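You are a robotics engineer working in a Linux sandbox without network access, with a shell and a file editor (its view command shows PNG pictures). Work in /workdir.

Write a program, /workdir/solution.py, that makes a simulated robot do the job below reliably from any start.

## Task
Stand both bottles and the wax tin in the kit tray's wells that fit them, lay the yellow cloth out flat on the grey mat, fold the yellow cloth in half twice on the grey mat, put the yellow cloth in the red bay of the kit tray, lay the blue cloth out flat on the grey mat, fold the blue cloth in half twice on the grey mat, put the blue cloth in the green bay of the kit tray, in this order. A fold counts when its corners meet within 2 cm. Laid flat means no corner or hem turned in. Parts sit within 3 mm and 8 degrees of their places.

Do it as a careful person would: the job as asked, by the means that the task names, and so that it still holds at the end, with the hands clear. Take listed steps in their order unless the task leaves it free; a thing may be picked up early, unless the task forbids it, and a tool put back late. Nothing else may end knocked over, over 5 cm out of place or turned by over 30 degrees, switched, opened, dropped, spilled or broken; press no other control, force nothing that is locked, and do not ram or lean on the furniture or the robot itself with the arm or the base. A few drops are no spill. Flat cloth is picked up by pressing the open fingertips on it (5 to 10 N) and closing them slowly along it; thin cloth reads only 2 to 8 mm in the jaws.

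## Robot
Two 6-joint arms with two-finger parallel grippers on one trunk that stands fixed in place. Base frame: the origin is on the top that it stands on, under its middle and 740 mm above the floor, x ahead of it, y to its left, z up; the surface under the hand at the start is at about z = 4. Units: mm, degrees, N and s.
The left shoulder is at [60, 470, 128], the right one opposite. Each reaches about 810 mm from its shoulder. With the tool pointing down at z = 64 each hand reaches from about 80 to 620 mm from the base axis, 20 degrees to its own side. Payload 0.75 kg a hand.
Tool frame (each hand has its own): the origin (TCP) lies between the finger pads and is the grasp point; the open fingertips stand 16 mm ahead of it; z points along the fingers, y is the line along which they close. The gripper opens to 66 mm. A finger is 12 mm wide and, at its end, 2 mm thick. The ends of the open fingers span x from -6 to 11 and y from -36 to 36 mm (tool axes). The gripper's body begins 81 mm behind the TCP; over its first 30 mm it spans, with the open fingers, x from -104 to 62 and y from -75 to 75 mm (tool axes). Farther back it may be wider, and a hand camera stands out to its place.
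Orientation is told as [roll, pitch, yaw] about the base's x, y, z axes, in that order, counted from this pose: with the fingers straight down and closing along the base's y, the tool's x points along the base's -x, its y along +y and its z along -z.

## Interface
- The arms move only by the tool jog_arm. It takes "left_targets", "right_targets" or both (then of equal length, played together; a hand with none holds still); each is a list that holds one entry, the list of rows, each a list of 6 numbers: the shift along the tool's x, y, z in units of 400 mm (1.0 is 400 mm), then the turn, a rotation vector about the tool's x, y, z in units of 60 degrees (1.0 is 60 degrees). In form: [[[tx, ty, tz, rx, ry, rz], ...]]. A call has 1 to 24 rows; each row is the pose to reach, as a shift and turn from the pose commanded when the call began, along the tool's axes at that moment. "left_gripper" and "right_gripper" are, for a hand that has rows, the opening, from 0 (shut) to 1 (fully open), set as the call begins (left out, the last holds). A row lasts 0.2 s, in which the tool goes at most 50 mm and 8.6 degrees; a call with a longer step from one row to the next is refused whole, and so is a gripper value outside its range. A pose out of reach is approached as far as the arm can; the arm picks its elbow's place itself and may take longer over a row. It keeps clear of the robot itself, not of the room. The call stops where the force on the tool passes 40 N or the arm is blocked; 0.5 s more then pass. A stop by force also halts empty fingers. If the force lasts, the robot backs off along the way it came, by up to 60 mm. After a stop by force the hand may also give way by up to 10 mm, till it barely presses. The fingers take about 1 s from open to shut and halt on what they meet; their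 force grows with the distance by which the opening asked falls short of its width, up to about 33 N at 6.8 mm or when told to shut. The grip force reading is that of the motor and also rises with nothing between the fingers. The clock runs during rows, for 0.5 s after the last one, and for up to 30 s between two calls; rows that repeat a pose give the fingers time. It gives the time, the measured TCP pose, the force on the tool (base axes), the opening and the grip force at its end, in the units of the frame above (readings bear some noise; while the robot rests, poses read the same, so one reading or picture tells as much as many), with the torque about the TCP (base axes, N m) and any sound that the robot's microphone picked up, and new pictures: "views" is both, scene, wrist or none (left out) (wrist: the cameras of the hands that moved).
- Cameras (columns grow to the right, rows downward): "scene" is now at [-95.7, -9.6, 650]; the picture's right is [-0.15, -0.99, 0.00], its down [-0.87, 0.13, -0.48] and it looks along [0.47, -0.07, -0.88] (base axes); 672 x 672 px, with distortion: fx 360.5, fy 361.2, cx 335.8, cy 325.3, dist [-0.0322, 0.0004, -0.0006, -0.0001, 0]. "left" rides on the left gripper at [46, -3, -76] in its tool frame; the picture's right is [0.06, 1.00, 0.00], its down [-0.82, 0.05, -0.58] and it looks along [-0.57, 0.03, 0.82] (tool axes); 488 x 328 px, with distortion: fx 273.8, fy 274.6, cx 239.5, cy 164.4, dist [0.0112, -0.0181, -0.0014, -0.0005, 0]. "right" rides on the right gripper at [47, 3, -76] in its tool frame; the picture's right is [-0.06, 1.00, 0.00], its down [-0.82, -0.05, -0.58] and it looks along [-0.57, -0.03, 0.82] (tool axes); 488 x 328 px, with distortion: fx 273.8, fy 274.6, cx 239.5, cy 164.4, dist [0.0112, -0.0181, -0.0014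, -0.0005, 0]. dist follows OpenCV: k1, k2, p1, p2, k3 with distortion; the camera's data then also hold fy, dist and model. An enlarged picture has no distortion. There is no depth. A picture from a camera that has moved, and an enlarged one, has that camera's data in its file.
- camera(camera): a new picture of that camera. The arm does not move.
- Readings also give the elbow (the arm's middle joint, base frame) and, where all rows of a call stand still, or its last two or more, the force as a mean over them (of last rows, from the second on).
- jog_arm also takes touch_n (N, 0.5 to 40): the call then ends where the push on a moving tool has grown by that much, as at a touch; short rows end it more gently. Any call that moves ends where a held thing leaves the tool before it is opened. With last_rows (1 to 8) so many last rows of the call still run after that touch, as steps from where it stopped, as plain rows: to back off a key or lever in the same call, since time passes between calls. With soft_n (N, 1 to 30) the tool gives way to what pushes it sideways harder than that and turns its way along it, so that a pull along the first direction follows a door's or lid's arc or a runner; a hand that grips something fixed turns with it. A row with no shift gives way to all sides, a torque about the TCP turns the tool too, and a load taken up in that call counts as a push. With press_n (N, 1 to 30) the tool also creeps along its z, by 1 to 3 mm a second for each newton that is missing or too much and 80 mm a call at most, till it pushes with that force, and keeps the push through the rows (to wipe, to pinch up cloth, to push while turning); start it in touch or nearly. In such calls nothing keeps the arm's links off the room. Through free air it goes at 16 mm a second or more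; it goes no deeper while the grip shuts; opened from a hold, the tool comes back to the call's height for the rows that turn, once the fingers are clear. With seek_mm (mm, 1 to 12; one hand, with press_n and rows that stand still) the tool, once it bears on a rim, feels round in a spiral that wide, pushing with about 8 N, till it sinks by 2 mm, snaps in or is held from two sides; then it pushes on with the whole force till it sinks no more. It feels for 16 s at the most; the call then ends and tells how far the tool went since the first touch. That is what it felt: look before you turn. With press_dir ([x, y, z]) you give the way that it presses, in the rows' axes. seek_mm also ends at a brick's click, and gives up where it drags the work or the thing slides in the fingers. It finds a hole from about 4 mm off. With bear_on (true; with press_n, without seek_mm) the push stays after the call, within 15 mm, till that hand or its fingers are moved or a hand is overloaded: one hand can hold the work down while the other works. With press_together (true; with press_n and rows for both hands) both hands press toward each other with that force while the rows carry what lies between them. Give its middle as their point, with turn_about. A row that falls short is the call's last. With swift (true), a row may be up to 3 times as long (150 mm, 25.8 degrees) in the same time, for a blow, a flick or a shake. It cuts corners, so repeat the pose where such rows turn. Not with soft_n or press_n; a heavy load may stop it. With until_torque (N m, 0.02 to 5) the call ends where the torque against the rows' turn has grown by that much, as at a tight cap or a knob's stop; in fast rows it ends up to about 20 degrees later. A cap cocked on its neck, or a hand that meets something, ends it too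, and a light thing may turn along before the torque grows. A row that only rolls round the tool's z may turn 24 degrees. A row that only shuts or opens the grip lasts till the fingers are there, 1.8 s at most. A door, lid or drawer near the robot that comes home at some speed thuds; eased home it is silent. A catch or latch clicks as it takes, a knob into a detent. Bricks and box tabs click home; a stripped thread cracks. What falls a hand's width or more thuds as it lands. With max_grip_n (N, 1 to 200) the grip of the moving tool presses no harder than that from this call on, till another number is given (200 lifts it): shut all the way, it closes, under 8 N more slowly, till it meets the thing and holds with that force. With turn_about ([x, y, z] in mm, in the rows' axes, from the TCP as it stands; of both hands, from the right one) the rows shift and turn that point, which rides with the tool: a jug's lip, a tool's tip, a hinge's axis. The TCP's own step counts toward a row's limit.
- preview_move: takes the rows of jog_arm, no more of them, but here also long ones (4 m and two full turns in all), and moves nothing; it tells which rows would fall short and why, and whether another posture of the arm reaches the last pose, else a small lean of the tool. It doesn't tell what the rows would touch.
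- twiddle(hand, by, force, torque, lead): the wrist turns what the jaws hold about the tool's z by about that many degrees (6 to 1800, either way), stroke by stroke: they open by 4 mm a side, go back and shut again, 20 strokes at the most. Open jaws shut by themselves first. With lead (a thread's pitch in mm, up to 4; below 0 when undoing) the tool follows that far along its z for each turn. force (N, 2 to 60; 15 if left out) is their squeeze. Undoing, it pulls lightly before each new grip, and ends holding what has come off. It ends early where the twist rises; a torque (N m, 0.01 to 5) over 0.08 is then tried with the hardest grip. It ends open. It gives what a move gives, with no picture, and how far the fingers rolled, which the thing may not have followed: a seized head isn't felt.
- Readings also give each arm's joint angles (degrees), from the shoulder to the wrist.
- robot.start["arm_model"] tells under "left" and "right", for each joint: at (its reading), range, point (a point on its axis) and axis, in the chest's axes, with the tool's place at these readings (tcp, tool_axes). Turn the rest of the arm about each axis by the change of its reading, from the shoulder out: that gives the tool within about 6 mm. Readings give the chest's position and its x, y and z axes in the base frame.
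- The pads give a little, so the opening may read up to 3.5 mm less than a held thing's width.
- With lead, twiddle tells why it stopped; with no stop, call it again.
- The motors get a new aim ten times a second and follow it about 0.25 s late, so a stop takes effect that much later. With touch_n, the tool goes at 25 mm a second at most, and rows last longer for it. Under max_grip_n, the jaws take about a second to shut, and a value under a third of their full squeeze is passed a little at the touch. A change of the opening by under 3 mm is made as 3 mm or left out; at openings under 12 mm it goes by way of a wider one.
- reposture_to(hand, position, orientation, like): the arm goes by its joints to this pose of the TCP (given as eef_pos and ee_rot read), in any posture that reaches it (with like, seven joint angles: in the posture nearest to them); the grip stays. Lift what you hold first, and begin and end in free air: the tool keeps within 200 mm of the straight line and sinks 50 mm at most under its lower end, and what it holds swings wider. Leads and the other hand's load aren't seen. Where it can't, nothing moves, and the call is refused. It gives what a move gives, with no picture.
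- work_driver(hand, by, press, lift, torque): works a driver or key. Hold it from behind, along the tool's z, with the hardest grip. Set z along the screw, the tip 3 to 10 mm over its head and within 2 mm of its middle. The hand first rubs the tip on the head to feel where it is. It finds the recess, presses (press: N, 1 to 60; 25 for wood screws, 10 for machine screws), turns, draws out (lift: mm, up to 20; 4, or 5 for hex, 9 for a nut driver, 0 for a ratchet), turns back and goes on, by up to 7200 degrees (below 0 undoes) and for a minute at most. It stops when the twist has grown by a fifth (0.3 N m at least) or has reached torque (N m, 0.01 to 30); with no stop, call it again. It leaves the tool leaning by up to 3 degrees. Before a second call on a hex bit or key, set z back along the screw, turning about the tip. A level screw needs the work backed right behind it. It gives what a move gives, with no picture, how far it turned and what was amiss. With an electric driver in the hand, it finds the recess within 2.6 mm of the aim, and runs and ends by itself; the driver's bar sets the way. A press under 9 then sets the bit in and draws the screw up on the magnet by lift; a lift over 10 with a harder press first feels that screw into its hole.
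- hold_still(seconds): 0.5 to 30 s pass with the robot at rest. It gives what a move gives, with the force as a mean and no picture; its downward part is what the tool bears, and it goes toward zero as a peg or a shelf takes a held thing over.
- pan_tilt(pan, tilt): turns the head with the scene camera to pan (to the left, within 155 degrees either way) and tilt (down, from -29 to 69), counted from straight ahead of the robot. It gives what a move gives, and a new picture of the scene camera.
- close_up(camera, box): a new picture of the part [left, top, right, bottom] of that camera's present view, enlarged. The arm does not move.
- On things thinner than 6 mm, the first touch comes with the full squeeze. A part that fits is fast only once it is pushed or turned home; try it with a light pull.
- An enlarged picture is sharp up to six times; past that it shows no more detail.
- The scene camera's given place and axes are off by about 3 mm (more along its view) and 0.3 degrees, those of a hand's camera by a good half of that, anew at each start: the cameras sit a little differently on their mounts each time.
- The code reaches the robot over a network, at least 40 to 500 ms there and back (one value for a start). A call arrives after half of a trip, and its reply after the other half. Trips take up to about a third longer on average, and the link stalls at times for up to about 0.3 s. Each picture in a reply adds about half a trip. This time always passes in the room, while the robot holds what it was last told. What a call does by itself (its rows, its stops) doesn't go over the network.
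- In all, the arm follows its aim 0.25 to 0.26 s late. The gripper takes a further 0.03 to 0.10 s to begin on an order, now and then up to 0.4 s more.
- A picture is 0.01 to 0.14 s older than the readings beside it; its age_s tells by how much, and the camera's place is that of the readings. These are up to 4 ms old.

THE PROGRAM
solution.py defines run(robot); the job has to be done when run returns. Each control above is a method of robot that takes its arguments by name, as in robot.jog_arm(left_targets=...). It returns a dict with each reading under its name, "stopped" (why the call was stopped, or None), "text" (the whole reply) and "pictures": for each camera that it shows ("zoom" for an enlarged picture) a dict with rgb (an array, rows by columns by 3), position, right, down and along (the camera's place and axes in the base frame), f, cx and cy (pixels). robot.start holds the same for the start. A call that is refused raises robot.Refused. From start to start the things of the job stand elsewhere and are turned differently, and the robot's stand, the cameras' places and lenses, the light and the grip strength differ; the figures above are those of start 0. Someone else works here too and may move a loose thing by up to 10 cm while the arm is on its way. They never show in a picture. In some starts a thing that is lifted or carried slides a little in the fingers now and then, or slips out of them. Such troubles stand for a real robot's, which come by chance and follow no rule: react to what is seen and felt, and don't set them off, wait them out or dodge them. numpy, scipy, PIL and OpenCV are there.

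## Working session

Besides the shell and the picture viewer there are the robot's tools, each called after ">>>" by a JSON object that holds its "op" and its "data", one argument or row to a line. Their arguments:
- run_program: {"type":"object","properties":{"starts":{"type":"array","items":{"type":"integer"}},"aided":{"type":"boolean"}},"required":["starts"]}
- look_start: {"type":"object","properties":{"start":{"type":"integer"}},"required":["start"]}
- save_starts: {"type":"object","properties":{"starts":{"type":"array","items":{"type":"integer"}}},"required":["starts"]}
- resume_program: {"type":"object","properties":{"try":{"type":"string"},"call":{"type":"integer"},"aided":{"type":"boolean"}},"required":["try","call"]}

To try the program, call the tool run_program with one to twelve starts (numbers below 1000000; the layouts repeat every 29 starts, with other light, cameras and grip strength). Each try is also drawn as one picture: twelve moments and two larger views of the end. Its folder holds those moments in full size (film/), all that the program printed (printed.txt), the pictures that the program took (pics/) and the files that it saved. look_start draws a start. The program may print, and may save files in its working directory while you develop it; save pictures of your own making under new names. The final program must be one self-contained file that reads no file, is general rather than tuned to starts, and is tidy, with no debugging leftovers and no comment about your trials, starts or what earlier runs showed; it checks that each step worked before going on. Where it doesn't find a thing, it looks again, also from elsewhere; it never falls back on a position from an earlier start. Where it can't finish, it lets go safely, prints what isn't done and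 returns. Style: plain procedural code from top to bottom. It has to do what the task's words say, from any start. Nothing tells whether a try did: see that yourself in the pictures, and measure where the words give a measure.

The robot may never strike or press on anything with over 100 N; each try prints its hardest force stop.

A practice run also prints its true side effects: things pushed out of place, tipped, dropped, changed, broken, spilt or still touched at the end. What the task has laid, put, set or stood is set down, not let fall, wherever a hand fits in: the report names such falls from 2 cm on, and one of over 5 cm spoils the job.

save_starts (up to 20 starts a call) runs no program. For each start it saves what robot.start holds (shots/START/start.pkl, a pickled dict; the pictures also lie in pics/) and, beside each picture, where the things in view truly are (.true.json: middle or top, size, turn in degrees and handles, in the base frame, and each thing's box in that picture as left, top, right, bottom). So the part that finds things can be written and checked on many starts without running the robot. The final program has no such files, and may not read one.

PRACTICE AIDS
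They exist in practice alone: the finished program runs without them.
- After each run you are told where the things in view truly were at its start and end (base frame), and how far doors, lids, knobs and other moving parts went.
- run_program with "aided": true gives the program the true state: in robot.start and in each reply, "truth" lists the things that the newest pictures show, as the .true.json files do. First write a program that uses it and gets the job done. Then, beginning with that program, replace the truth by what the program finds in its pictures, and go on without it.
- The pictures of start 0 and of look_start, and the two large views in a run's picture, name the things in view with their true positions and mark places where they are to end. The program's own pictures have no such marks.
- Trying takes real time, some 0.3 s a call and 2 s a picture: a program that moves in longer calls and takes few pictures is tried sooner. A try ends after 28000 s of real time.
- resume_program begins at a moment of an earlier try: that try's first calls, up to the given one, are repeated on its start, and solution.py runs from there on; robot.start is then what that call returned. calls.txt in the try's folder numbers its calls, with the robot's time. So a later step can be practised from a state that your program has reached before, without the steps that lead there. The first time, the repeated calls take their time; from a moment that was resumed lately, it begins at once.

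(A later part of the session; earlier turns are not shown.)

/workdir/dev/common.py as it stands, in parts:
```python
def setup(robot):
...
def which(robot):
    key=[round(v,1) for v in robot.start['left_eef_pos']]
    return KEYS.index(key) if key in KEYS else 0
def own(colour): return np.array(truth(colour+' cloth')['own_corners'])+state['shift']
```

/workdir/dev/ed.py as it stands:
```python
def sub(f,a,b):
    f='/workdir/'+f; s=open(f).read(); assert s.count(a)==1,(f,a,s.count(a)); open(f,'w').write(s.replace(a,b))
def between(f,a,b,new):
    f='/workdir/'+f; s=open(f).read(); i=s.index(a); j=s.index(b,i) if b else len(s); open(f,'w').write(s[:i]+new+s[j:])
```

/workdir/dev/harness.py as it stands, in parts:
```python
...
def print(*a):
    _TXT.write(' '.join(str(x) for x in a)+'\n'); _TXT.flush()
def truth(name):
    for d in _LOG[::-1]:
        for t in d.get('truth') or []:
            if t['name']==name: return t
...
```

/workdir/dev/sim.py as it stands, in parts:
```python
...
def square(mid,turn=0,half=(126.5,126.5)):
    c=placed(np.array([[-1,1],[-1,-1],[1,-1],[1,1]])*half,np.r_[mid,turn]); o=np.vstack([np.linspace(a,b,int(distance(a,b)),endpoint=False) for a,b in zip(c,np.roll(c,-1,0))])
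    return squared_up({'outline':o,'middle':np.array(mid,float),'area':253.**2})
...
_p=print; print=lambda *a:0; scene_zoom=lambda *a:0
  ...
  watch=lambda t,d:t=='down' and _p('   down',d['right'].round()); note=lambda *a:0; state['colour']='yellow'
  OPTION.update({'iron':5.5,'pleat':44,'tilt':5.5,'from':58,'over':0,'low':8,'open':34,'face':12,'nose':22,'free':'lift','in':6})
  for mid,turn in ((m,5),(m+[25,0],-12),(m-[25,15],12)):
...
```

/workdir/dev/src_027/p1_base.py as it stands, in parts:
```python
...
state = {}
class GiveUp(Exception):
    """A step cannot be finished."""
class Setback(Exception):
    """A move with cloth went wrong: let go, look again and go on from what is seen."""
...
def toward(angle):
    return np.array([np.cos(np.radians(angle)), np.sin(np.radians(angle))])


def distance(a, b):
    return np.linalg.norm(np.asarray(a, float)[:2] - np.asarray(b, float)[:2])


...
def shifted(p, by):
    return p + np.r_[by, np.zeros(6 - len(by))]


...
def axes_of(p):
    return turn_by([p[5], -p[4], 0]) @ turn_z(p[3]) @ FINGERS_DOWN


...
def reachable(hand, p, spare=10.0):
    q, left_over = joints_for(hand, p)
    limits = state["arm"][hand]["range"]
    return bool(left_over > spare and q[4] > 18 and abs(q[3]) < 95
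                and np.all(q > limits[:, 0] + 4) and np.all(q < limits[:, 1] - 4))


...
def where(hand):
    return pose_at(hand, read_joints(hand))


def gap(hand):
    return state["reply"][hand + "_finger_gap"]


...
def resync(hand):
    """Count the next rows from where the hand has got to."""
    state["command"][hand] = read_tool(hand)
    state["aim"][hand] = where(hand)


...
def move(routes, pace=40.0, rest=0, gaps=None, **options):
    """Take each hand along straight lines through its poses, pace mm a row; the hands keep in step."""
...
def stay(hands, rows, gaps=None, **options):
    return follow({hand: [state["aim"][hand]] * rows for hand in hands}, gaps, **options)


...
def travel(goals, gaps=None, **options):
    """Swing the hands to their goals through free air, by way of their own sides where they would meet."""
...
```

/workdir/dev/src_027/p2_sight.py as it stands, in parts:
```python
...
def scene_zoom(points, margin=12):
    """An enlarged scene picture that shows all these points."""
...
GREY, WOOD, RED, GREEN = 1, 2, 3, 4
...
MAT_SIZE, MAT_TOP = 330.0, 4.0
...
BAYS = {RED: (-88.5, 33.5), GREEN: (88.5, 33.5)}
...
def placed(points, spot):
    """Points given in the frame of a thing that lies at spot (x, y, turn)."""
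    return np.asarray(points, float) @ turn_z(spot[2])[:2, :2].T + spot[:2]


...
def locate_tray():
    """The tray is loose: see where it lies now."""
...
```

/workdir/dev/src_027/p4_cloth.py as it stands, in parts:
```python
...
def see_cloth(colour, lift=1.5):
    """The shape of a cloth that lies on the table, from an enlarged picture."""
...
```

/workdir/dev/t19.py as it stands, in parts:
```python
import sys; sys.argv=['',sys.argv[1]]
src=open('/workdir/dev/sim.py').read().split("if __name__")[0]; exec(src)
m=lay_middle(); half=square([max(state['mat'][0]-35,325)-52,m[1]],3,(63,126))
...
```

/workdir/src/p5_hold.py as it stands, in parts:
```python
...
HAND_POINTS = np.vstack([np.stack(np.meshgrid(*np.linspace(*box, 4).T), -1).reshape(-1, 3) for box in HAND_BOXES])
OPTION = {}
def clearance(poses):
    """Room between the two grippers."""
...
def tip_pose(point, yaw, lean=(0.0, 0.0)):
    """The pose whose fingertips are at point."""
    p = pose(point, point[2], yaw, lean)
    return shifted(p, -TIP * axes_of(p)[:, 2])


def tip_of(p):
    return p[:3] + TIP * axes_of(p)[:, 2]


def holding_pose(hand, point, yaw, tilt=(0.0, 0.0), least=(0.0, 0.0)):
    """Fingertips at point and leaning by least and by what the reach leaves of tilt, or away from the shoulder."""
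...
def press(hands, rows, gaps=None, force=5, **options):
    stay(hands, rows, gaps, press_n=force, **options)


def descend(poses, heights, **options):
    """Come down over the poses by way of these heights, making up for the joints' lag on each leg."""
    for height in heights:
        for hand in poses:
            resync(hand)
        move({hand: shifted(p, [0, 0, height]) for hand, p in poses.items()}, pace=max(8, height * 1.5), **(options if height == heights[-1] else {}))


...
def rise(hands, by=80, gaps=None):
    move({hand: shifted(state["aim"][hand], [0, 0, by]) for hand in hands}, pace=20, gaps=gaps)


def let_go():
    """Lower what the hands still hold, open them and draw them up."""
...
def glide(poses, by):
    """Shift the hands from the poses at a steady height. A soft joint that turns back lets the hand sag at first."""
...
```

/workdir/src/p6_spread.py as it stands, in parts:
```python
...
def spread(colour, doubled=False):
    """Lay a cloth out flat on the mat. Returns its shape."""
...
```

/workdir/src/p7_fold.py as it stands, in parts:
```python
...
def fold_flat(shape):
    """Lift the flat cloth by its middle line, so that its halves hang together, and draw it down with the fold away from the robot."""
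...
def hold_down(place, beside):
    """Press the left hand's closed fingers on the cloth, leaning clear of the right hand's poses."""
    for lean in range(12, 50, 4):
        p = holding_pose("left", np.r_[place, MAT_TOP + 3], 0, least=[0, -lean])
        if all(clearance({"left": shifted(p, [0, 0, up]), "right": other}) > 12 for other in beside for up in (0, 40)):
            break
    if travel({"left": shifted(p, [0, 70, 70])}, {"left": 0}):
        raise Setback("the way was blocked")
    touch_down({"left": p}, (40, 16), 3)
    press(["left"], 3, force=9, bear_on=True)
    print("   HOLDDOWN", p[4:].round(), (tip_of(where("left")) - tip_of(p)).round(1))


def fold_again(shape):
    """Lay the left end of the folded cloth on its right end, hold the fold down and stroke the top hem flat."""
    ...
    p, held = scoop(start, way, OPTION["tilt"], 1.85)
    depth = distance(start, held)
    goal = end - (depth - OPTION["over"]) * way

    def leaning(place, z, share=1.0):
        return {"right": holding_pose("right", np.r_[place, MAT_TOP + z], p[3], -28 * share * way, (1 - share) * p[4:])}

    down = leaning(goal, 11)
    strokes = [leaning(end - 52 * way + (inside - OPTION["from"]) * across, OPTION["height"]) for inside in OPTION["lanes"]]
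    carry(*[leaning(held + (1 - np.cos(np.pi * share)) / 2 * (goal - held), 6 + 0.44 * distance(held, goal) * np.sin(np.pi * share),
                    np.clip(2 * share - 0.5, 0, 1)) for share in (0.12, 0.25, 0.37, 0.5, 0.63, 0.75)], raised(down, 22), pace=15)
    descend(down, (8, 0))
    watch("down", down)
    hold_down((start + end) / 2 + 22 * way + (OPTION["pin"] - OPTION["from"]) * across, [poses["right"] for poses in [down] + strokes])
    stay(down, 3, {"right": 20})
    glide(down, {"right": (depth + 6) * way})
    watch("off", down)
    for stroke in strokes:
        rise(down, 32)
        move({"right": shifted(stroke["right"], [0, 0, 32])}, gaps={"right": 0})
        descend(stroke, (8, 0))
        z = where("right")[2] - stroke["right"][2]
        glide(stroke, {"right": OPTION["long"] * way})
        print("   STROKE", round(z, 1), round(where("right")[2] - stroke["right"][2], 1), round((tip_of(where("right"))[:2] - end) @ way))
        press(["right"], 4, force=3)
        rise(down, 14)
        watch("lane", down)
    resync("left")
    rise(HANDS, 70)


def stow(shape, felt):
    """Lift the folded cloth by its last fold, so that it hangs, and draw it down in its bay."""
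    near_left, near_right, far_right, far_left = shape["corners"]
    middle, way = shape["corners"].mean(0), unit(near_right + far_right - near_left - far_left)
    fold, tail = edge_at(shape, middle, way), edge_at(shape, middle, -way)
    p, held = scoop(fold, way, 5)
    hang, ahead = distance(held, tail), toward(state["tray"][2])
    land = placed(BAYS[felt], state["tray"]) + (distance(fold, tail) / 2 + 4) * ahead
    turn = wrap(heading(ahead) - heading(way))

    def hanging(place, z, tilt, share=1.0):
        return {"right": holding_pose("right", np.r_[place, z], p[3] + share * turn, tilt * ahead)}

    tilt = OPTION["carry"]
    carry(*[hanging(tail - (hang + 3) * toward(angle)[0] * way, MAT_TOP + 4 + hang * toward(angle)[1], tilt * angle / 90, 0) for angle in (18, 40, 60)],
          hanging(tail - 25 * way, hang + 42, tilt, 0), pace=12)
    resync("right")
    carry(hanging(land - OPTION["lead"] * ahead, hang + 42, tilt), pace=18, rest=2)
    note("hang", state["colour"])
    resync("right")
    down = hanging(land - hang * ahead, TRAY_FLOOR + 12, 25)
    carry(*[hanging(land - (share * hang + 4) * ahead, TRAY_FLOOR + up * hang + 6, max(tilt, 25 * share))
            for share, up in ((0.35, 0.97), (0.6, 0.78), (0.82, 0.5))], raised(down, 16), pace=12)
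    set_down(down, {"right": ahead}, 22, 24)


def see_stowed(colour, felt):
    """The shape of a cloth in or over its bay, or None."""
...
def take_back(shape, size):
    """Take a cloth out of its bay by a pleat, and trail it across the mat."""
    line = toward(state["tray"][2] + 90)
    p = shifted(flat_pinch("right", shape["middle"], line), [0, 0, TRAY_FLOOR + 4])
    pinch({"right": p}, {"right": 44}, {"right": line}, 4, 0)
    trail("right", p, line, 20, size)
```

```bash
cd /workdir; sed -i 's/hang, ahead = distance(held, tail), toward(state\["tray"\]\[2\])/hang, ahead = distance(held, tail), toward(state["tray"][2] - 90)/' src/p7_fold.py
cat > dev/e22.py <<'E'
LIMIT=840
_report=report
def report(colour,shape):
    _report(colour,shape)
    if state['reply']['time']>LIMIT and state.get('phase')=='spread': raise GiveUp('time')
def note(tag,colour):
    if tag=='hang': scene_zoom(np.array([[*(tip_of(where('right'))[:2]+[a,b]),z] for a in (-100,100) for b in (-100,100) for z in (0,150)]))
    c=own(colour)[state['order']]; d=lambda i,j,n=3:round(float(np.linalg.norm((c[i]-c[j])[:n])))
    far=[max(d(i,j,n) for i in range(4) for j in range(i)) for n in (2,3)]
    print('   OWN',tag,c.round().astype(int).tolist(),'t=%d'%state['reply']['time'],{'flat':'','one':[d(0,3,2),d(1,2,2)]}.get(tag,far))
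    return max(d(0,3,2),d(1,2,2)) if tag=='one' else far[0]
def watch(tag,down):
    scene_zoom(np.array([[*(tip_of(down['right'])[:2]+[a,b]),z] for a in (-75,85) for b in (-50,110) for z in (0,30)]))
    c=own(state['colour'])[state['order']]
    print('   WATCH',tag,gap('right'),'off',(tip_of(where('right'))-tip_of(down['right'])).round(1),'lean',down['right'][4:].round(),c.round().astype(int).tolist())
def attempt(colour,felt,doubled):
    state['phase']='spread'; shape=spread(colour,doubled); state['phase']='fold'
    c=own(colour); state['order']=[int(np.argmin([distance(p,q) for p in c])) for q in shape['corners']]; note('flat',colour)
    print('   FOLD1'); fold_flat(shape)
    shape=see_cloth(colour,3)
    if note('one',colour)>45: raise Setback('bad fold')
    print('   FOLD2'); fold_again(shape)
    shape=see_cloth(colour,5)
    if note('two',colour)>70: raise Setback('bad fold')
    print('   STOW'); locate_tray(); stow(shape,felt); shape=see_stowed(colour,felt); note('bay',colour)
    print('   INBAY',felt,(np.array(truth(colour+' cloth')['corners'])[:,:2]+state['shift'][:2]-placed(BAYS[felt],state['tray'])).round().astype(int).tolist())
    return shape
def options(k,n):
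    return {'iron':5.5,'way':'R','pleat':36,'tilt':(3.5,5)[(k//4+n)%2],'from':(58,46)[(k+n)%2],'over':-2,'lanes':((14,),(42,12))[(k//2+n)%2],'height':(6,9)[(k//6+k//2)%2],'long':49,'pin':(85,60)[(k//3+n//2)%2],
            'carry':(0,25)[(k+k//4)%2],'lead':0}
def run(robot):
    setup(robot); k=which(robot); n=0; shape=None
    for colour,felt,back in (('yellow',RED,0),('blue',GREEN,0),('blue',GREEN,1)):
        state['colour']=colour; doubled=False
        while True:
            if state['reply']['time']>LIMIT-170: return
            OPTION.update(options(k,n)); n+=1
            print('   CASE',k,colour,' '.join(f'{a}={b}'.replace(' ','') for a,b in OPTION.items()))
            try:
                if back and shape: print('   TAKEBACK'); back=0; take_back(shape,253.)
                locate_tray(); shape=attempt(colour,felt,doubled); break
            except (Setback,robot.Refused) as e:
                print('   SETBACK',e); let_go(); doubled=True
            except GiveUp as e:
                print('   GIVEUP',e); let_go(); return
E
python3 - <<'E'
s=open('/workdir/dev/sim.py').read()
i=s.index("  OPTION.update(")
s=s[:i]+'''  exec(open('/workdir/dev/e22.py').read().split('def options')[1].split('def run')[0].join(['def options','']))
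  OPTION.update(options(0,0))
  attempt('fold1',lambda:fold_flat(square(m,5)))
  x=max(state['mat'][0]-148,215)+63; y=max(state['mat'][1]-20,-70)
  hd=hold_down
  def hold_down(*a): hd(*a); _p('   left',where('left').round())
  for k in (0,3,2):
    OPTION.update(options(k,0))
    attempt('fold2',lambda:fold_again(square([x,y],2,(63,126))))
    pk=square([x,y-63],2,(63,63))
    if k<3 or 1:
      for felt in (RED,GREEN): attempt('stow',lambda:stow(pk,felt))
'''
open('/workdir/dev/sim.py','w').write(s)
E
dev/build.sh dev/keys.py dev/resume.py dev/common.py dev/log1.py dev/e22.py; for k in 8 10; do python3 dev/sim.py $k | tail -n +2 | cut -c1-260; done
```

```text
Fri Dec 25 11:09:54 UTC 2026
undefined: set()
[394.11 -12.27  -0.02]
fold1 clear 59 rows 114 cpu 0.6 [] 
   down [ 308. -130.   29.    2.   -1.   28.]
SETBACK out of reach
fold2 clear 221 rows 71 cpu 0.3 [] 
stow clear 340 rows 97 cpu 0.3 [] 
stow clear 340 rows 105 cpu 0.3 [] 
   down [ 296. -130.   29.    2.   -1.   28.]
SETBACK out of reach
fold2 clear 221 rows 71 cpu 0.3 [] 
stow clear 339 rows 98 cpu 0.3 [] 
stow clear 339 rows 106 cpu 0.4 [] 
   down [ 308. -130.   29.    2.   -1.   28.]
SETBACK out of reach
fold2 clear 221 rows 71 cpu 0.3 [] 
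stow clear 340 rows 97 cpu 0.2 [] 
stow clear 340 rows 105 cpu 0.2 [] 
[341.11 -59.08  -0.09]
fold1 clear 51 rows 115 cpu 0.5 [] 
   down [ 276. -168.   29.    2.   -1.   28.]
SETBACK out of reach
fold2 clear 257 rows 69 cpu 0.2 [] 
stow clear 376 rows 94 cpu 0.2 [] 
stow clear 376 rows 102 cpu 0.2 [] 
   down [ 264. -168.   29.    2.   -1.   28.]
SETBACK out of reach
fold2 clear 257 rows 69 cpu 0.2 [] 
stow clear 376 rows 95 cpu 0.2 [] 
stow clear 376 rows 101 cpu 0.2 [] 
   down [ 276. -168.   29.    2.   -1.   28.]
SETBACK out of reach
fold2 clear 257 rows 69 cpu 0.2 [] 
stow clear 376 rows 94 cpu 0.2 [] 
stow clear 376 rows 102 cpu 0.3 [] 
```

```bash
cd /workdir; cat > /tmp/t.py <<'E'
import sys; sys.argv=['x','8']; sys.path.insert(0,'/workdir/dev')
from sim import *
from sim import _p
x0=246; ye=-158
R=lambda x,y,z:holding_pose('right',np.r_[x,y,4+z],0,[0,28])
rs=[R(x0+58,ye+36,11),R(x0+12,ye+52,6),R(x0+42,ye+52,6)]
for pin in ((100,103),(85,103),(60,103),(100,110)):
  res=[]
  for yaw in range(-180,91,15):
    for d in (-150,-135,-120,-105,-90,-75,-60):
      for lean in range(12,46,4):
        p=tip_pose(np.r_[x0+pin[0],ye+pin[1],7],yaw,lean*toward(d))
        if reachable('left',p,14) and (HAND_POINTS[64:]@axes_of(p)[2]).min()+p[2]>14:
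            res.append((round(min(clearance({'left':p,'right':r}) for r in rs)),yaw,d,lean))
  _p(pin,sorted(res)[::-1][:9])
E
python3 /tmp/t.py
```

```text
(100, 103) [(23, -135, -105, 40), (23, -150, -120, 40), (23, -150, -120, 36), (23, -150, -135, 40), (22, 45, -105, 36), (22, -120, -120, 44), (22, -150, -105, 36), (21, -135, -135, 44), (20, 60, -90, 36)]
(85, 103) [(18, 60, -90, 36), (17, 45, -105, 36), (16, -135, -105, 40), (16, -135, -120, 40), (15, 75, -75, 36), (15, 75, -105, 32), (15, 75, -135, 36), (15, -120, -120, 44), (14, 60, -75, 36)]
(60, 103) [(12, 90, -90, 32), (10, 90, -105, 32), (10, 75, -75, 36), (10, 75, -90, 32), (9, 90, -120, 36), (9, 75, -75, 32), (8, 90, -75, 32), (8, 75, -105, 32), (8, 60, -90, 36)]
(100, 110) [(29, -135, -105, 40), (28, 45, -105, 36), (28, -120, -120, 44), (27, -150, -120, 40), (27, -150, -135, 40), (26, 60, -90, 36), (26, -150, -120, 36), (25, 75, -135, 36), (25, 60, -120, 32)]
```

```bash
cd /workdir; cat > /tmp/e.py <<'E'
import sys; sys.path.insert(0,'/workdir/dev')
from ed import sub, between
between('src/p7_fold.py','def hold_down(','    if travel(','''def hold_down(place):
    """Press the left hand's closed fingers on the cloth, leaning clear of the right hand."""
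    p = tip_pose(np.r_[place, MAT_TOP + 3], 45, 36 * toward(-105))
''')
sub('src/p7_fold.py','''    strokes = [leaning(end - 52 * way + (inside - OPTION["from"]) * across, OPTION["height"]) for inside in OPTION["lanes"]]
''','''    corner = end - OPTION["from"] * across
''')
between('src/p7_fold.py','    hold_down((start + end)','    resync("left")','''    hold_down((start + end) / 2 + 20 * way + (98 - OPTION["from"]) * across)
    stay(down, 3, {"right": 20})
    glide(down, {"right": (depth + 6) * way})
    watch("off", down)
    for first, last in OPTION["lanes"]:
        first, last = corner + first * across - 50 * way, corner + last * across - 4 * way
        stroke = leaning(first, OPTION["height"])
        rise(down, 32)
        move({"right": shifted(stroke["right"], [0, 0, 32])}, gaps={"right": 0})
        descend(stroke, (8, 0))
        z = where("right")[2] - stroke["right"][2]
        glide(stroke, {"right": last - first})
        print("   STROKE", round(z, 1), round(where("right")[2] - stroke["right"][2], 1), (tip_of(where("right"))[:2] - last).round())
        press(["right"], 4, force=3)
        rise(down, 14)
        watch("lane", down)
''')
sub('dev/e22.py',"'lanes':((14,),(42,12))[(k//2+n)%2]","'lanes':(((14,12),(46,8)),((46,8),(14,12)))[(k//2+n)%2]")
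sub('dev/e22.py',"'long':49,'pin':(85,60)[(k//3+n//2)%2],","")
E
python3 /tmp/e.py; dev/build.sh dev/keys.py dev/resume.py dev/common.py dev/log1.py dev/e22.py; for k in 8 10 5 3; do python3 dev/sim.py $k | tail -n +2 | grep -v "stow\|down" | cut -c1-260; done;  grep "mat top" runs/020*/log.txt | head -0
```

```text
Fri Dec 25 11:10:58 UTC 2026
undefined: set()
[394.11 -12.27  -0.02]
fold1 clear 59 rows 114 cpu 0.5 [] 
   left [347. -42.  14.  45.  -9. -35.]
fold2 clear 22 rows 158 cpu 0.6 [] 
   left [347. -42.  14.  45.  -9. -35.]
fold2 clear 22 rows 159 cpu 0.6 [] 
   left [347. -42.  14.  45.  -9. -35.]
fold2 clear 22 rows 159 cpu 0.6 [] 
[341.11 -59.08  -0.09]
fold1 clear 51 rows 115 cpu 0.6 [] 
   left [316. -80.  13.  45.  -9. -35.]
fold2 clear 22 rows 158 cpu 0.4 [] 
   left [316. -80.  13.  45.  -9. -35.]
fold2 clear 22 rows 158 cpu 0.6 [] 
   left [316. -80.  13.  45.  -9. -35.]
fold2 clear 22 rows 159 cpu 0.6 [] 
[389.19 -10.23  -0.13]
fold1 clear 57 rows 114 cpu 0.7 [] 
   left [342. -40.  14.  45.  -9. -35.]
fold2 clear 22 rows 161 cpu 0.6 [] 
   left [342. -40.  14.  45.  -9. -35.]
fold2 clear 22 rows 158 cpu 0.5 [] 
   left [342. -40.  14.  45.  -9. -35.]
fold2 clear 22 rows 161 cpu 0.5 [] 
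[387.    -6.38   0.16]
fold1 clear 57 rows 113 cpu 0.5 [] 
   left [340. -36.  14.  45.  -9. -35.]
fold2 clear 22 rows 160 cpu 0.5 [] 
   left [340. -36.  14.  45.  -9. -35.]
fold2 clear 22 rows 158 cpu 0.5 [] 
   left [340. -36.  14.  45.  -9. -35.]
fold2 clear 22 rows 159 cpu 0.5 [] 
```

```bash
cd /workdir; cp -r src dev/src_028
```

```text
(no output)
```

>>> {"op": "run_program", "data": {
  "starts": [12,13,14,15,16,17,18,19,20,21,22,23],
  "aided": true
}}

```text
start 12: the program ran to its end; ended at 776 s after 455 calls; force stops 0; side effects: none; picture: runs/028_start12/film.png
truly, at the start (base frame, mm): white polish bottle middle [405.0, -539.0, 55.0], turned -21.0 degrees; lemon oil bottle middle [279.0, -538.0, 43.0], turned 147.0 degrees; wax tin middle [188.0, -621.0, 17.0], turned 179.0 degrees; yellow cloth middle [280.0, 316.0, 14.0], its own corners [[263.0, 318.0, 1.0], [214.0, 227.0, 1.0], [335.0, 208.0, 1.0], [362.0, 419.0, 6.0]], 42% lying open; grey mat top [395.0, -10.0, 4.0], turned -90.0 degrees; red bay of the kit tray top [316.0, -297.0, 5.0], turned -90.0 degrees; blue cloth middle [510.0, 235.0, 15.0], its own corners [[419.0, 253.0, 1.0], [499.0, 224.0, 1.0], [618.0, 220.0, 1.0], [534.0, 346.0, 1.0]], 33% lying open; green bay of the kit tray top [493.0, -297.0, 5.0], turned -90.0 degrees; kit tray middle [405.0, -330.0, 12.0], turned -90.0 degrees
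truly, at the end (base frame, mm): white polish bottle middle [405.0, -539.0, 55.0], turned -21.0 degrees; lemon oil bottle middle [279.0, -538.0, 43.0], turned 147.0 degrees; wax tin middle [188.0, -621.0, 17.0], turned 179.0 degrees; yellow cloth middle [311.0, -296.0, 11.0], its own corners [[256.0, -357.0, 6.0], [253.0, -353.0, 17.0], [262.0, -363.0, 24.0], [260.0, -359.0, 15.0]], 24% lying open; grey mat top [395.0, -10.0, 4.0], turned -90.0 degrees; red bay of the kit tray top [316.0, -297.0, 5.0], turned -90.0 degrees; blue cloth middle [497.0, -316.0, 21.0], its own corners [[436.0, -357.0, 6.0], [472.0, -341.0, 18.0], [452.0, -302.0, 8.0], [460.0, -303.0, 8.0]], 21% lying open; green bay of the kit tray top [493.0, -297.0, 5.0], turned -90.0 degrees; kit tray middle [405.0, -330.0, 12.0], turned -90.0 degrees

start 13: the program ran to its end; ended at 817 s after 519 calls; force stops 0; side effects: none; picture: runs/028_start13/film.png
truly, at the start (base frame, mm): white polish bottle middle [220.0, -589.0, 55.0], turned -39.0 degrees; lemon oil bottle middle [290.0, -532.0, 43.0], turned -8.0 degrees; wax tin middle [329.0, -600.0, 17.0], turned 152.0 degrees; yellow cloth middle [273.0, 299.0, 15.0], its own corners [[258.0, 315.0, 1.0], [217.0, 215.0, 1.0], [292.0, 184.0, 11.0], [368.0, 399.0, 5.0]], 44% lying open; grey mat top [395.0, -10.0, 4.0], turned -90.0 degrees; red bay of the kit tray top [316.0, -297.0, 5.0], turned -90.0 degrees; blue cloth middle [520.0, 306.0, 16.0], its own corners [[442.0, 343.0, 2.0], [501.0, 289.0, 1.0], [606.0, 250.0, 1.0], [504.0, 292.0, 40.0]], 23% lying open; green bay of the kit tray top [493.0, -297.0, 5.0], turned -90.0 degrees; kit tray middle [405.0, -330.0, 12.0], turned -90.0 degrees
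truly, at the end (base frame, mm): white polish bottle middle [220.0, -589.0, 55.0], turned -39.0 degrees; lemon oil bottle middle [290.0, -532.0, 43.0], turned -8.0 degrees; wax tin middle [329.0, -600.0, 17.0], turned 152.0 degrees; yellow cloth middle [325.0, -320.0, 17.0], its own corners [[231.0, -353.0, 10.0], [280.0, -351.0, 9.0], [317.0, -289.0, 7.0], [321.0, -294.0, 6.0]], 25% lying open; grey mat top [395.0, -10.0, 4.0], turned -90.0 degrees; red bay of the kit tray top [316.0, -297.0, 5.0], turned -90.0 degrees; blue cloth middle [493.0, -290.0, 12.0], its own corners [[436.0, -334.0, 6.0], [436.0, -316.0, 6.0], [444.0, -348.0, 23.0], [442.0, -357.0, 20.0]], 24% lying open; green bay of the kit tray top [493.0, -297.0, 5.0], turned -90.0 degrees; kit tray middle [405.0, -330.0, 12.0], turned -90.0 degrees

start 14: the program ran to its end; ended at 949 s after 540 calls; force stops 0; side effects: none; picture: runs/028_start14/film.png
truly, at the start (base frame, mm): white polish bottle middle [304.0, -510.0, 55.0], turned -163.0 degrees; lemon oil bottle middle [645.0, -479.0, 43.0], turned -46.0 degrees; wax tin middle [391.0, -517.0, 17.0], turned 105.0 degrees; yellow cloth middle [293.0, 279.0, 17.0], its own corners [[267.0, 314.0, 3.0], [214.0, 245.0, 11.0], [300.0, 170.0, 29.0], [387.0, 344.0, 6.0]], 34% lying open; grey mat top [395.0, -10.0, 4.0], turned -90.0 degrees; red bay of the kit tray top [316.0, -297.0, 5.0], turned -90.0 degrees; blue cloth middle [546.0, 258.0, 14.0], its own corners [[462.0, 303.0, 1.0], [519.0, 263.0, 1.0], [629.0, 185.0, 2.0], [550.0, 251.0, 18.0]], 30% lying open; green bay of the kit tray top [493.0, -297.0, 5.0], turned -90.0 degrees
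truly, at the end (base frame, mm): white polish bottle middle [304.0, -510.0, 55.0], turned -163.0 degrees; lemon oil bottle middle [645.0, -479.0, 43.0], turned -46.0 degrees; wax tin middle [391.0, -517.0, 17.0], turned 105.0 degrees; yellow cloth middle [316.0, -294.0, 13.0], its own corners [[264.0, -356.0, 12.0], [279.0, -336.0, 6.0], [239.0, -328.0, 22.0], [257.0, -356.0, 20.0]], 26% lying open; grey mat top [395.0, -10.0, 4.0], turned -90.0 degrees; red bay of the kit tray top [316.0, -297.0, 5.0], turned -90.0 degrees; blue cloth middle [495.0, -280.0, 13.0], its own corners [[438.0, -339.0, 7.0], [445.0, -329.0, 14.0], [456.0, -356.0, 19.0], [468.0, -331.0, 35.0]], 25% lying open; green bay of the kit tray top [493.0, -297.0, 5.0], turned -90.0 degrees; kit tray middle [405.0, -330.0, 12.0], turned -90.0 degrees

start 15: the program ran to its end; ended at 874 s after 557 calls; force stops 0; side effects: none; picture: runs/028_start15/film.png
truly, at the start (base frame, mm): white polish bottle middle [236.0, -507.0, 55.0], turned -173.0 degrees; lemon oil bottle middle [401.0, -556.0, 43.0], turned -155.0 degrees; wax tin middle [533.0, -612.0, 17.0], turned 37.0 degrees; yellow cloth middle [288.0, 262.0, 16.0], its own corners [[279.0, 277.0, 1.0], [233.0, 183.0, 2.0], [297.0, 148.0, 6.0], [399.0, 329.0, 6.0]], 38% lying open; grey mat top [395.0, -10.0, 4.0], turned -90.0 degrees; red bay of the kit tray top [316.0, -297.0, 5.0], turned -90.0 degrees; blue cloth middle [534.0, 257.0, 16.0], its own corners [[443.0, 283.0, 9.0], [519.0, 241.0, 1.0], [612.0, 205.0, 1.0], [583.0, 367.0, 1.0]], 32% lying open; green bay of the kit tray top [493.0, -297.0, 5.0], turned -90.0 degrees; kit tray middle [405.0, -330.0, 12.0], turned -90.0 degrees
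truly, at the end (base frame, mm): white polish bottle middle [236.0, -507.0, 55.0], turned -173.0 degrees; lemon oil bottle middle [401.0, -556.0, 43.0], turned -155.0 degrees; wax tin middle [533.0, -612.0, 17.0], turned 37.0 degrees; yellow cloth middle [316.0, -283.0, 13.0], its own corners [[251.0, -332.0, 19.0], [271.0, -335.0, 6.0], [257.0, -352.0, 8.0], [263.0, -352.0, 16.0]], 24% lying open; grey mat top [395.0, -10.0, 4.0], turned -90.0 degrees; red bay of the kit tray top [316.0, -297.0, 5.0], turned -90.0 degrees; blue cloth middle [399.0, -12.0, 6.0], its own corners [[277.0, -137.0, 5.0], [288.0, 100.0, 17.0], [520.0, 117.0, 5.0], [515.0, -126.0, 25.0]], 96% lying open; green bay of the kit tray top [493.0, -297.0, 5.0], turned -90.0 degrees; kit tray middle [405.0, -330.0, 12.0], turned -90.0 degrees

start 16: the program ran to its end; ended at 796 s after 490 calls; force stops 0; side effects: none; picture: runs/028_start16/film.png
truly, at the start (base frame, mm): white polish bottle middle [330.0, -574.0, 55.0], turned -25.0 degrees; lemon oil bottle middle [612.0, -540.0, 43.0], turned 111.0 degrees; wax tin middle [439.0, -522.0, 17.0], turned 77.0 degrees; yellow cloth middle [260.0, 235.0, 15.0], its own corners [[265.0, 234.0, 1.0], [210.0, 145.0, 19.0], [293.0, 134.0, 5.0], [335.0, 342.0, 4.0]], 41% lying open; grey mat top [395.0, -10.0, 4.0], turned -90.0 degrees; red bay of the kit tray top [316.0, -297.0, 5.0], turned -90.0 degrees; blue cloth middle [528.0, 283.0, 15.0], its own corners [[436.0, 294.0, 1.0], [515.0, 271.0, 1.0], [635.0, 257.0, 2.0], [547.0, 393.0, 1.0]], 33% lying open; green bay of the kit tray top [493.0, -297.0, 5.0], turned -90.0 degrees
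truly, at the end (base frame, mm): white polish bottle middle [330.0, -574.0, 55.0], turned -25.0 degrees; lemon oil bottle middle [612.0, -540.0, 43.0], turned 111.0 degrees; wax tin middle [439.0, -522.0, 17.0], turned 77.0 degrees; yellow cloth middle [327.0, -308.0, 21.0], its own corners [[316.0, -283.0, 9.0], [294.0, -285.0, 6.0], [266.0, -332.0, 16.0], [262.0, -357.0, 27.0]], 20% lying open; grey mat top [395.0, -10.0, 4.0], turned -90.0 degrees; red bay of the kit tray top [316.0, -297.0, 5.0], turned -90.0 degrees; blue cloth middle [500.0, -277.0, 14.0], its own corners [[450.0, -336.0, 6.0], [462.0, -314.0, 11.0], [446.0, -311.0, 6.0], [457.0, -340.0, 35.0]], 26% lying open; green bay of the kit tray top [493.0, -297.0, 5.0], turned -90.0 degrees; kit tray middle [405.0, -330.0, 12.0], turned -90.0 degrees

start 17: the program ran to its end; ended at 907 s after 495 calls; force stops 0; side effects: none; picture: runs/028_start17/film.png
truly, at the start (base frame, mm): white polish bottle middle [212.0, -498.0, 55.0], turned 177.0 degrees; lemon oil bottle middle [401.0, -567.0, 43.0], turned 147.0 degrees; wax tin middle [512.0, -588.0, 17.0], turned -54.0 degrees; yellow cloth middle [265.0, 265.0, 17.0], its own corners [[260.0, 268.0, 6.0], [202.0, 200.0, 8.0], [380.0, 186.0, 1.0], [310.0, 384.0, 3.0]], 44% lying open; grey mat top [395.0, -10.0, 4.0], turned -90.0 degrees; red bay of the kit tray top [317.0, -297.0, 5.0], turned -90.0 degrees; blue cloth middle [559.0, 259.0, 14.0], its own corners [[470.0, 262.0, 1.0], [539.0, 251.0, 1.0], [660.0, 229.0, 1.0], [599.0, 368.0, 1.0]], 31% lying open; green bay of the kit tray top [494.0, -297.0, 5.0], turned -90.0 degrees; kit tray middle [405.0, -330.0, 12.0], turned -90.0 degrees
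truly, at the end (base frame, mm): white polish bottle middle [212.0, -498.0, 55.0], turned 177.0 degrees; lemon oil bottle middle [401.0, -567.0, 43.0], turned 147.0 degrees; wax tin middle [512.0, -588.0, 17.0], turned -54.0 degrees; yellow cloth middle [317.0, -286.0, 12.0], its own corners [[267.0, -339.0, 6.0], [257.0, -342.0, 11.0], [253.0, -345.0, 13.0], [248.0, -332.0, 14.0]], 25% lying open; grey mat top [395.0, -10.0, 4.0], turned -90.0 degrees; red bay of the kit tray top [317.0, -297.0, 5.0], turned -90.0 degrees; blue cloth middle [486.0, -319.0, 19.0], its own corners [[409.0, -343.0, 9.0], [438.0, -341.0, 6.0], [456.0, -318.0, 12.0], [460.0, -323.0, 10.0]], 22% lying open; green bay of the kit tray top [494.0, -297.0, 5.0], turned -90.0 degrees; kit tray middle [405.0, -330.0, 12.0], turned -90.0 degrees

start 18: the program ran to its end; ended at 786 s after 425 calls; force stops 0; side effects: none; picture: runs/028_start18/film.png
truly, at the start (base frame, mm): white polish bottle middle [183.0, -629.0, 55.0], turned -166.0 degrees; lemon oil bottle middle [346.0, -612.0, 43.0], turned -6.0 degrees; wax tin middle [273.0, -608.0, 17.0], turned -137.0 degrees; yellow cloth middle [240.0, 190.0, 17.0], its own corners [[232.0, 207.0, 1.0], [185.0, 121.0, 1.0], [230.0, 79.0, 5.0], [340.0, 218.0, 2.0]], 37% lying open; grey mat top [345.0, -60.0, 4.0], turned -90.0 degrees; red bay of the kit tray top [266.0, -347.0, 5.0], turned -90.0 degrees; blue cloth middle [519.0, 258.0, 16.0], its own corners [[426.0, 276.0, 1.0], [498.0, 256.0, 1.0], [610.0, 209.0, 1.0], [585.0, 344.0, 1.0]], 28% lying open; green bay of the kit tray top [443.0, -347.0, 5.0], turned -90.0 degrees; kit tray middle [355.0, -380.0, 12.0], turned -90.0 degrees
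truly, at the end (base frame, mm): white polish bottle middle [183.0, -629.0, 55.0], turned -166.0 degrees; lemon oil bottle middle [346.0, -612.0, 43.0], turned -6.0 degrees; wax tin middle [273.0, -608.0, 17.0], turned -137.0 degrees; yellow cloth middle [272.0, -333.0, 15.0], its own corners [[209.0, -372.0, 15.0], [214.0, -360.0, 9.0], [226.0, -395.0, 6.0], [252.0, -416.0, 6.0]], 24% lying open; grey mat top [345.0, -60.0, 4.0], turned -90.0 degrees; red bay of the kit tray top [266.0, -347.0, 5.0], turned -90.0 degrees; blue cloth middle [451.0, -339.0, 13.0], its own corners [[391.0, -392.0, 14.0], [387.0, -359.0, 6.0], [400.0, -416.0, 6.0], [415.0, -411.0, 7.0]], 26% lying open; green bay of the kit tray top [443.0, -347.0, 5.0], turned -90.0 degrees; kit tray middle [355.0, -380.0, 12.0], turned -90.0 degrees

start 19: the program ran to its end; ended at 891 s after 470 calls; force stops 0; side effects: none; picture: runs/028_start19/film.png
truly, at the start (base frame, mm): white polish bottle middle [460.0, -548.0, 55.0], turned -28.0 degrees; lemon oil bottle middle [241.0, -519.0, 43.0], turned 64.0 degrees; wax tin middle [304.0, -610.0, 17.0], turned 73.0 degrees; yellow cloth middle [264.0, 232.0, 16.0], its own corners [[250.0, 256.0, 1.0], [188.0, 167.0, 1.0], [256.0, 114.0, 5.0], [360.0, 283.0, 1.0]], 42% lying open; grey mat top [395.0, -10.0, 4.0], turned -90.0 degrees; red bay of the kit tray top [316.0, -297.0, 5.0], turned -90.0 degrees; blue cloth middle [533.0, 283.0, 15.0], its own corners [[443.0, 285.0, 2.0], [517.0, 274.0, 1.0], [645.0, 262.0, 1.0], [550.0, 276.0, 40.0]], 26% lying open; green bay of the kit tray top [493.0, -297.0, 5.0], turned -90.0 degrees; kit tray middle [405.0, -330.0, 12.0], turned -90.0 degrees
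truly, at the end (base frame, mm): white polish bottle middle [460.0, -548.0, 55.0], turned -28.0 degrees; lemon oil bottle middle [241.0, -519.0, 43.0], turned 64.0 degrees; wax tin middle [304.0, -610.0, 17.0], turned 73.0 degrees; yellow cloth middle [316.0, -298.0, 10.0], its own corners [[258.0, -340.0, 13.0], [268.0, -339.0, 6.0], [254.0, -352.0, 6.0], [254.0, -347.0, 28.0]], 27% lying open; grey mat top [395.0, -10.0, 4.0], turned -90.0 degrees; red bay of the kit tray top [316.0, -297.0, 5.0], turned -90.0 degrees; blue cloth middle [379.0, -17.0, 6.0], its own corners [[244.0, -137.0, 5.0], [263.0, 114.0, 5.0], [512.0, 96.0, 5.0], [493.0, -146.0, 18.0]], 98% lying open; green bay of the kit tray top [493.0, -297.0, 5.0], turned -90.0 degrees; kit tray middle [405.0, -330.0, 12.0], turned -90.0 degrees

start 20: the program ran to its end; ended at 933 s after 478 calls; force stops 1, the hardest at 40 N; side effects: none; picture: runs/028_start20/film.png
truly, at the start (base frame, mm): white polish bottle middle [473.0, -546.0, 55.0], turned 60.0 degrees; lemon oil bottle middle [273.0, -523.0, 43.0], turned 104.0 degrees; wax tin middle [291.0, -631.0, 17.0], turned 109.0 degrees; yellow cloth middle [295.0, 266.0, 13.0], its own corners [[274.0, 288.0, 1.0], [206.0, 199.0, 2.0], [308.0, 142.0, 8.0], [383.0, 300.0, 1.0]], 46% lying open; grey mat top [395.0, -10.0, 4.0], turned -90.0 degrees; red bay of the kit tray top [316.0, -297.0, 5.0], turned -90.0 degrees; blue cloth middle [549.0, 322.0, 14.0], its own corners [[464.0, 313.0, 1.0], [540.0, 304.0, 1.0], [669.0, 346.0, 2.0], [570.0, 426.0, 2.0]], 30% lying open; green bay of the kit tray top [493.0, -297.0, 5.0], turned -90.0 degrees; kit tray middle [405.0, -330.0, 12.0], turned -90.0 degrees
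truly, at the end (base frame, mm): white polish bottle middle [473.0, -546.0, 55.0], turned 60.0 degrees; lemon oil bottle middle [273.0, -523.0, 43.0], turned 104.0 degrees; wax tin middle [291.0, -631.0, 17.0], turned 109.0 degrees; yellow cloth middle [316.0, -313.0, 17.0], its own corners [[262.0, -360.0, 6.0], [246.0, -348.0, 23.0], [291.0, -322.0, 6.0], [288.0, -326.0, 11.0]], 24% lying open; grey mat top [395.0, -10.0, 4.0], turned -90.0 degrees; red bay of the kit tray top [316.0, -297.0, 5.0], turned -90.0 degrees; blue cloth middle [549.0, 322.0, 14.0], its own corners [[464.0, 313.0, 1.0], [540.0, 304.0, 1.0], [669.0, 346.0, 2.0], [570.0, 426.0, 2.0]], 30% lying open; green bay of the kit tray top [493.0, -297.0, 5.0], turned -90.0 degrees; kit tray middle [405.0, -330.0, 12.0], turned -90.0 degrees

start 21: the program ran to its end; ended at 726 s after 478 calls; force stops 0; side effects: none; picture: runs/028_start21/film.png
truly, at the start (base frame, mm): white polish bottle middle [574.0, -512.0, 55.0], turned -140.0 degrees; lemon oil bottle middle [305.0, -588.0, 43.0], turned -49.0 degrees; wax tin middle [431.0, -608.0, 17.0], turned 58.0 degrees; yellow cloth middle [257.0, 263.0, 15.0], its own corners [[253.0, 271.0, 1.0], [189.0, 185.0, 1.0], [251.0, 157.0, 1.0], [359.0, 331.0, 7.0]], 40% lying open; grey mat top [395.0, -10.0, 4.0], turned -90.0 degrees; red bay of the kit tray top [316.0, -297.0, 5.0], turned -90.0 degrees; blue cloth middle [517.0, 254.0, 15.0], its own corners [[429.0, 282.0, 2.0], [498.0, 243.0, 1.0], [598.0, 210.0, 1.0], [573.0, 358.0, 1.0]], 30% lying open; green bay of the kit tray top [493.0, -297.0, 5.0], turned -90.0 degrees
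truly, at the end (base frame, mm): white polish bottle middle [574.0, -512.0, 55.0], turned -140.0 degrees; lemon oil bottle middle [305.0, -588.0, 43.0], turned -49.0 degrees; wax tin middle [431.0, -608.0, 17.0], turned 58.0 degrees; yellow cloth middle [318.0, -300.0, 11.0], its own corners [[247.0, -355.0, 11.0], [264.0, -354.0, 11.0], [267.0, -349.0, 6.0], [251.0, -349.0, 20.0]], 24% lying open; grey mat top [395.0, -10.0, 4.0], turned -90.0 degrees; red bay of the kit tray top [316.0, -297.0, 5.0], turned -90.0 degrees; blue cloth middle [488.0, -293.0, 14.0], its own corners [[420.0, -337.0, 10.0], [425.0, -348.0, 8.0], [434.0, -358.0, 9.0], [448.0, -342.0, 24.0]], 25% lying open; green bay of the kit tray top [493.0, -297.0, 5.0], turned -90.0 degrees; kit tray middle [405.0, -330.0, 12.0], turned -90.0 degrees

start 22: the program ran to its end; ended at 800 s after 476 calls; force stops 0; side effects: none; picture: runs/028_start22/film.png
truly, at the start (base frame, mm): white polish bottle middle [226.0, -611.0, 55.0], turned 67.0 degrees; lemon oil bottle middle [460.0, -612.0, 43.0], turned 111.0 degrees; wax tin middle [330.0, -631.0, 17.0], turned 150.0 degrees; yellow cloth middle [206.0, 195.0, 17.0], its own corners [[212.0, 196.0, 1.0], [148.0, 108.0, 1.0], [247.0, 93.0, 8.0], [287.0, 298.0, 5.0]], 38% lying open; grey mat top [345.0, -60.0, 4.0], turned -90.0 degrees; red bay of the kit tray top [266.0, -347.0, 5.0], turned -90.0 degrees; blue cloth middle [495.0, 240.0, 15.0], its own corners [[413.0, 293.0, 1.0], [477.0, 244.0, 1.0], [605.0, 187.0, 1.0], [565.0, 323.0, 1.0]], 32% lying open; green bay of the kit tray top [443.0, -347.0, 5.0], turned -90.0 degrees; kit tray middle [355.0, -380.0, 12.0], turned -90.0 degrees
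truly, at the end (base frame, mm): white polish bottle middle [226.0, -611.0, 55.0], turned 67.0 degrees; lemon oil bottle middle [460.0, -612.0, 43.0], turned 111.0 degrees; wax tin middle [330.0, -631.0, 17.0], turned 150.0 degrees; yellow cloth middle [269.0, -338.0, 13.0], its own corners [[222.0, -401.0, 9.0], [218.0, -401.0, 10.0], [221.0, -403.0, 15.0], [223.0, -394.0, 13.0]], 22% lying open; grey mat top [345.0, -60.0, 4.0], turned -90.0 degrees; red bay of the kit tray top [266.0, -347.0, 5.0], turned -90.0 degrees; blue cloth middle [495.0, 240.0, 15.0], its own corners [[413.0, 293.0, 1.0], [477.0, 244.0, 1.0], [605.0, 187.0, 1.0], [565.0, 323.0, 1.0]], 32% lying open; green bay of the kit tray top [443.0, -347.0, 5.0], turned -90.0 degrees; kit tray middle [355.0, -380.0, 12.0], turned -90.0 degrees

start 23: the program ran to its end; ended at 865 s after 514 calls; force stops 0; side effects: none; picture: runs/028_start23/film.png
truly, at the start (base frame, mm): white polish bottle middle [337.0, -605.0, 55.0], turned 33.0 degrees; lemon oil bottle middle [207.0, -578.0, 43.0], turned 178.0 degrees; wax tin middle [423.0, -527.0, 17.0], turned 137.0 degrees; yellow cloth middle [249.0, 249.0, 15.0], its own corners [[236.0, 269.0, 1.0], [178.0, 184.0, 1.0], [225.0, 163.0, 27.0], [367.0, 307.0, 6.0]], 39% lying open; grey mat top [395.0, -10.0, 4.0], turned -90.0 degrees; red bay of the kit tray top [316.0, -297.0, 5.0], turned -90.0 degrees; blue cloth middle [580.0, 253.0, 16.0], its own corners [[500.0, 300.0, 1.0], [561.0, 261.0, 1.0], [674.0, 196.0, 1.0], [575.0, 258.0, 45.0]], 24% lying open; green bay of the kit tray top [493.0, -297.0, 5.0], turned -90.0 degrees; kit tray middle [405.0, -330.0, 12.0], turned -90.0 degrees
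truly, at the end (base frame, mm): white polish bottle middle [337.0, -605.0, 55.0], turned 33.0 degrees; lemon oil bottle middle [207.0, -578.0, 43.0], turned 178.0 degrees; wax tin middle [423.0, -527.0, 17.0], turned 137.0 degrees; yellow cloth middle [315.0, -296.0, 11.0], its own corners [[248.0, -338.0, 6.0], [265.0, -346.0, 13.0], [271.0, -318.0, 6.0], [250.0, -345.0, 23.0]], 28% lying open; grey mat top [395.0, -10.0, 4.0], turned -90.0 degrees; red bay of the kit tray top [316.0, -297.0, 5.0], turned -90.0 degrees; blue cloth middle [379.0, -18.0, 6.0], its own corners [[498.0, 92.0, 18.0], [265.0, 114.0, 5.0], [257.0, -136.0, 20.0], [492.0, -137.0, 17.0]], 95% lying open; green bay of the kit tray top [493.0, -297.0, 5.0], turned -90.0 degrees; kit tray middle [405.0, -330.0, 12.0], turned -90.0 degrees
```

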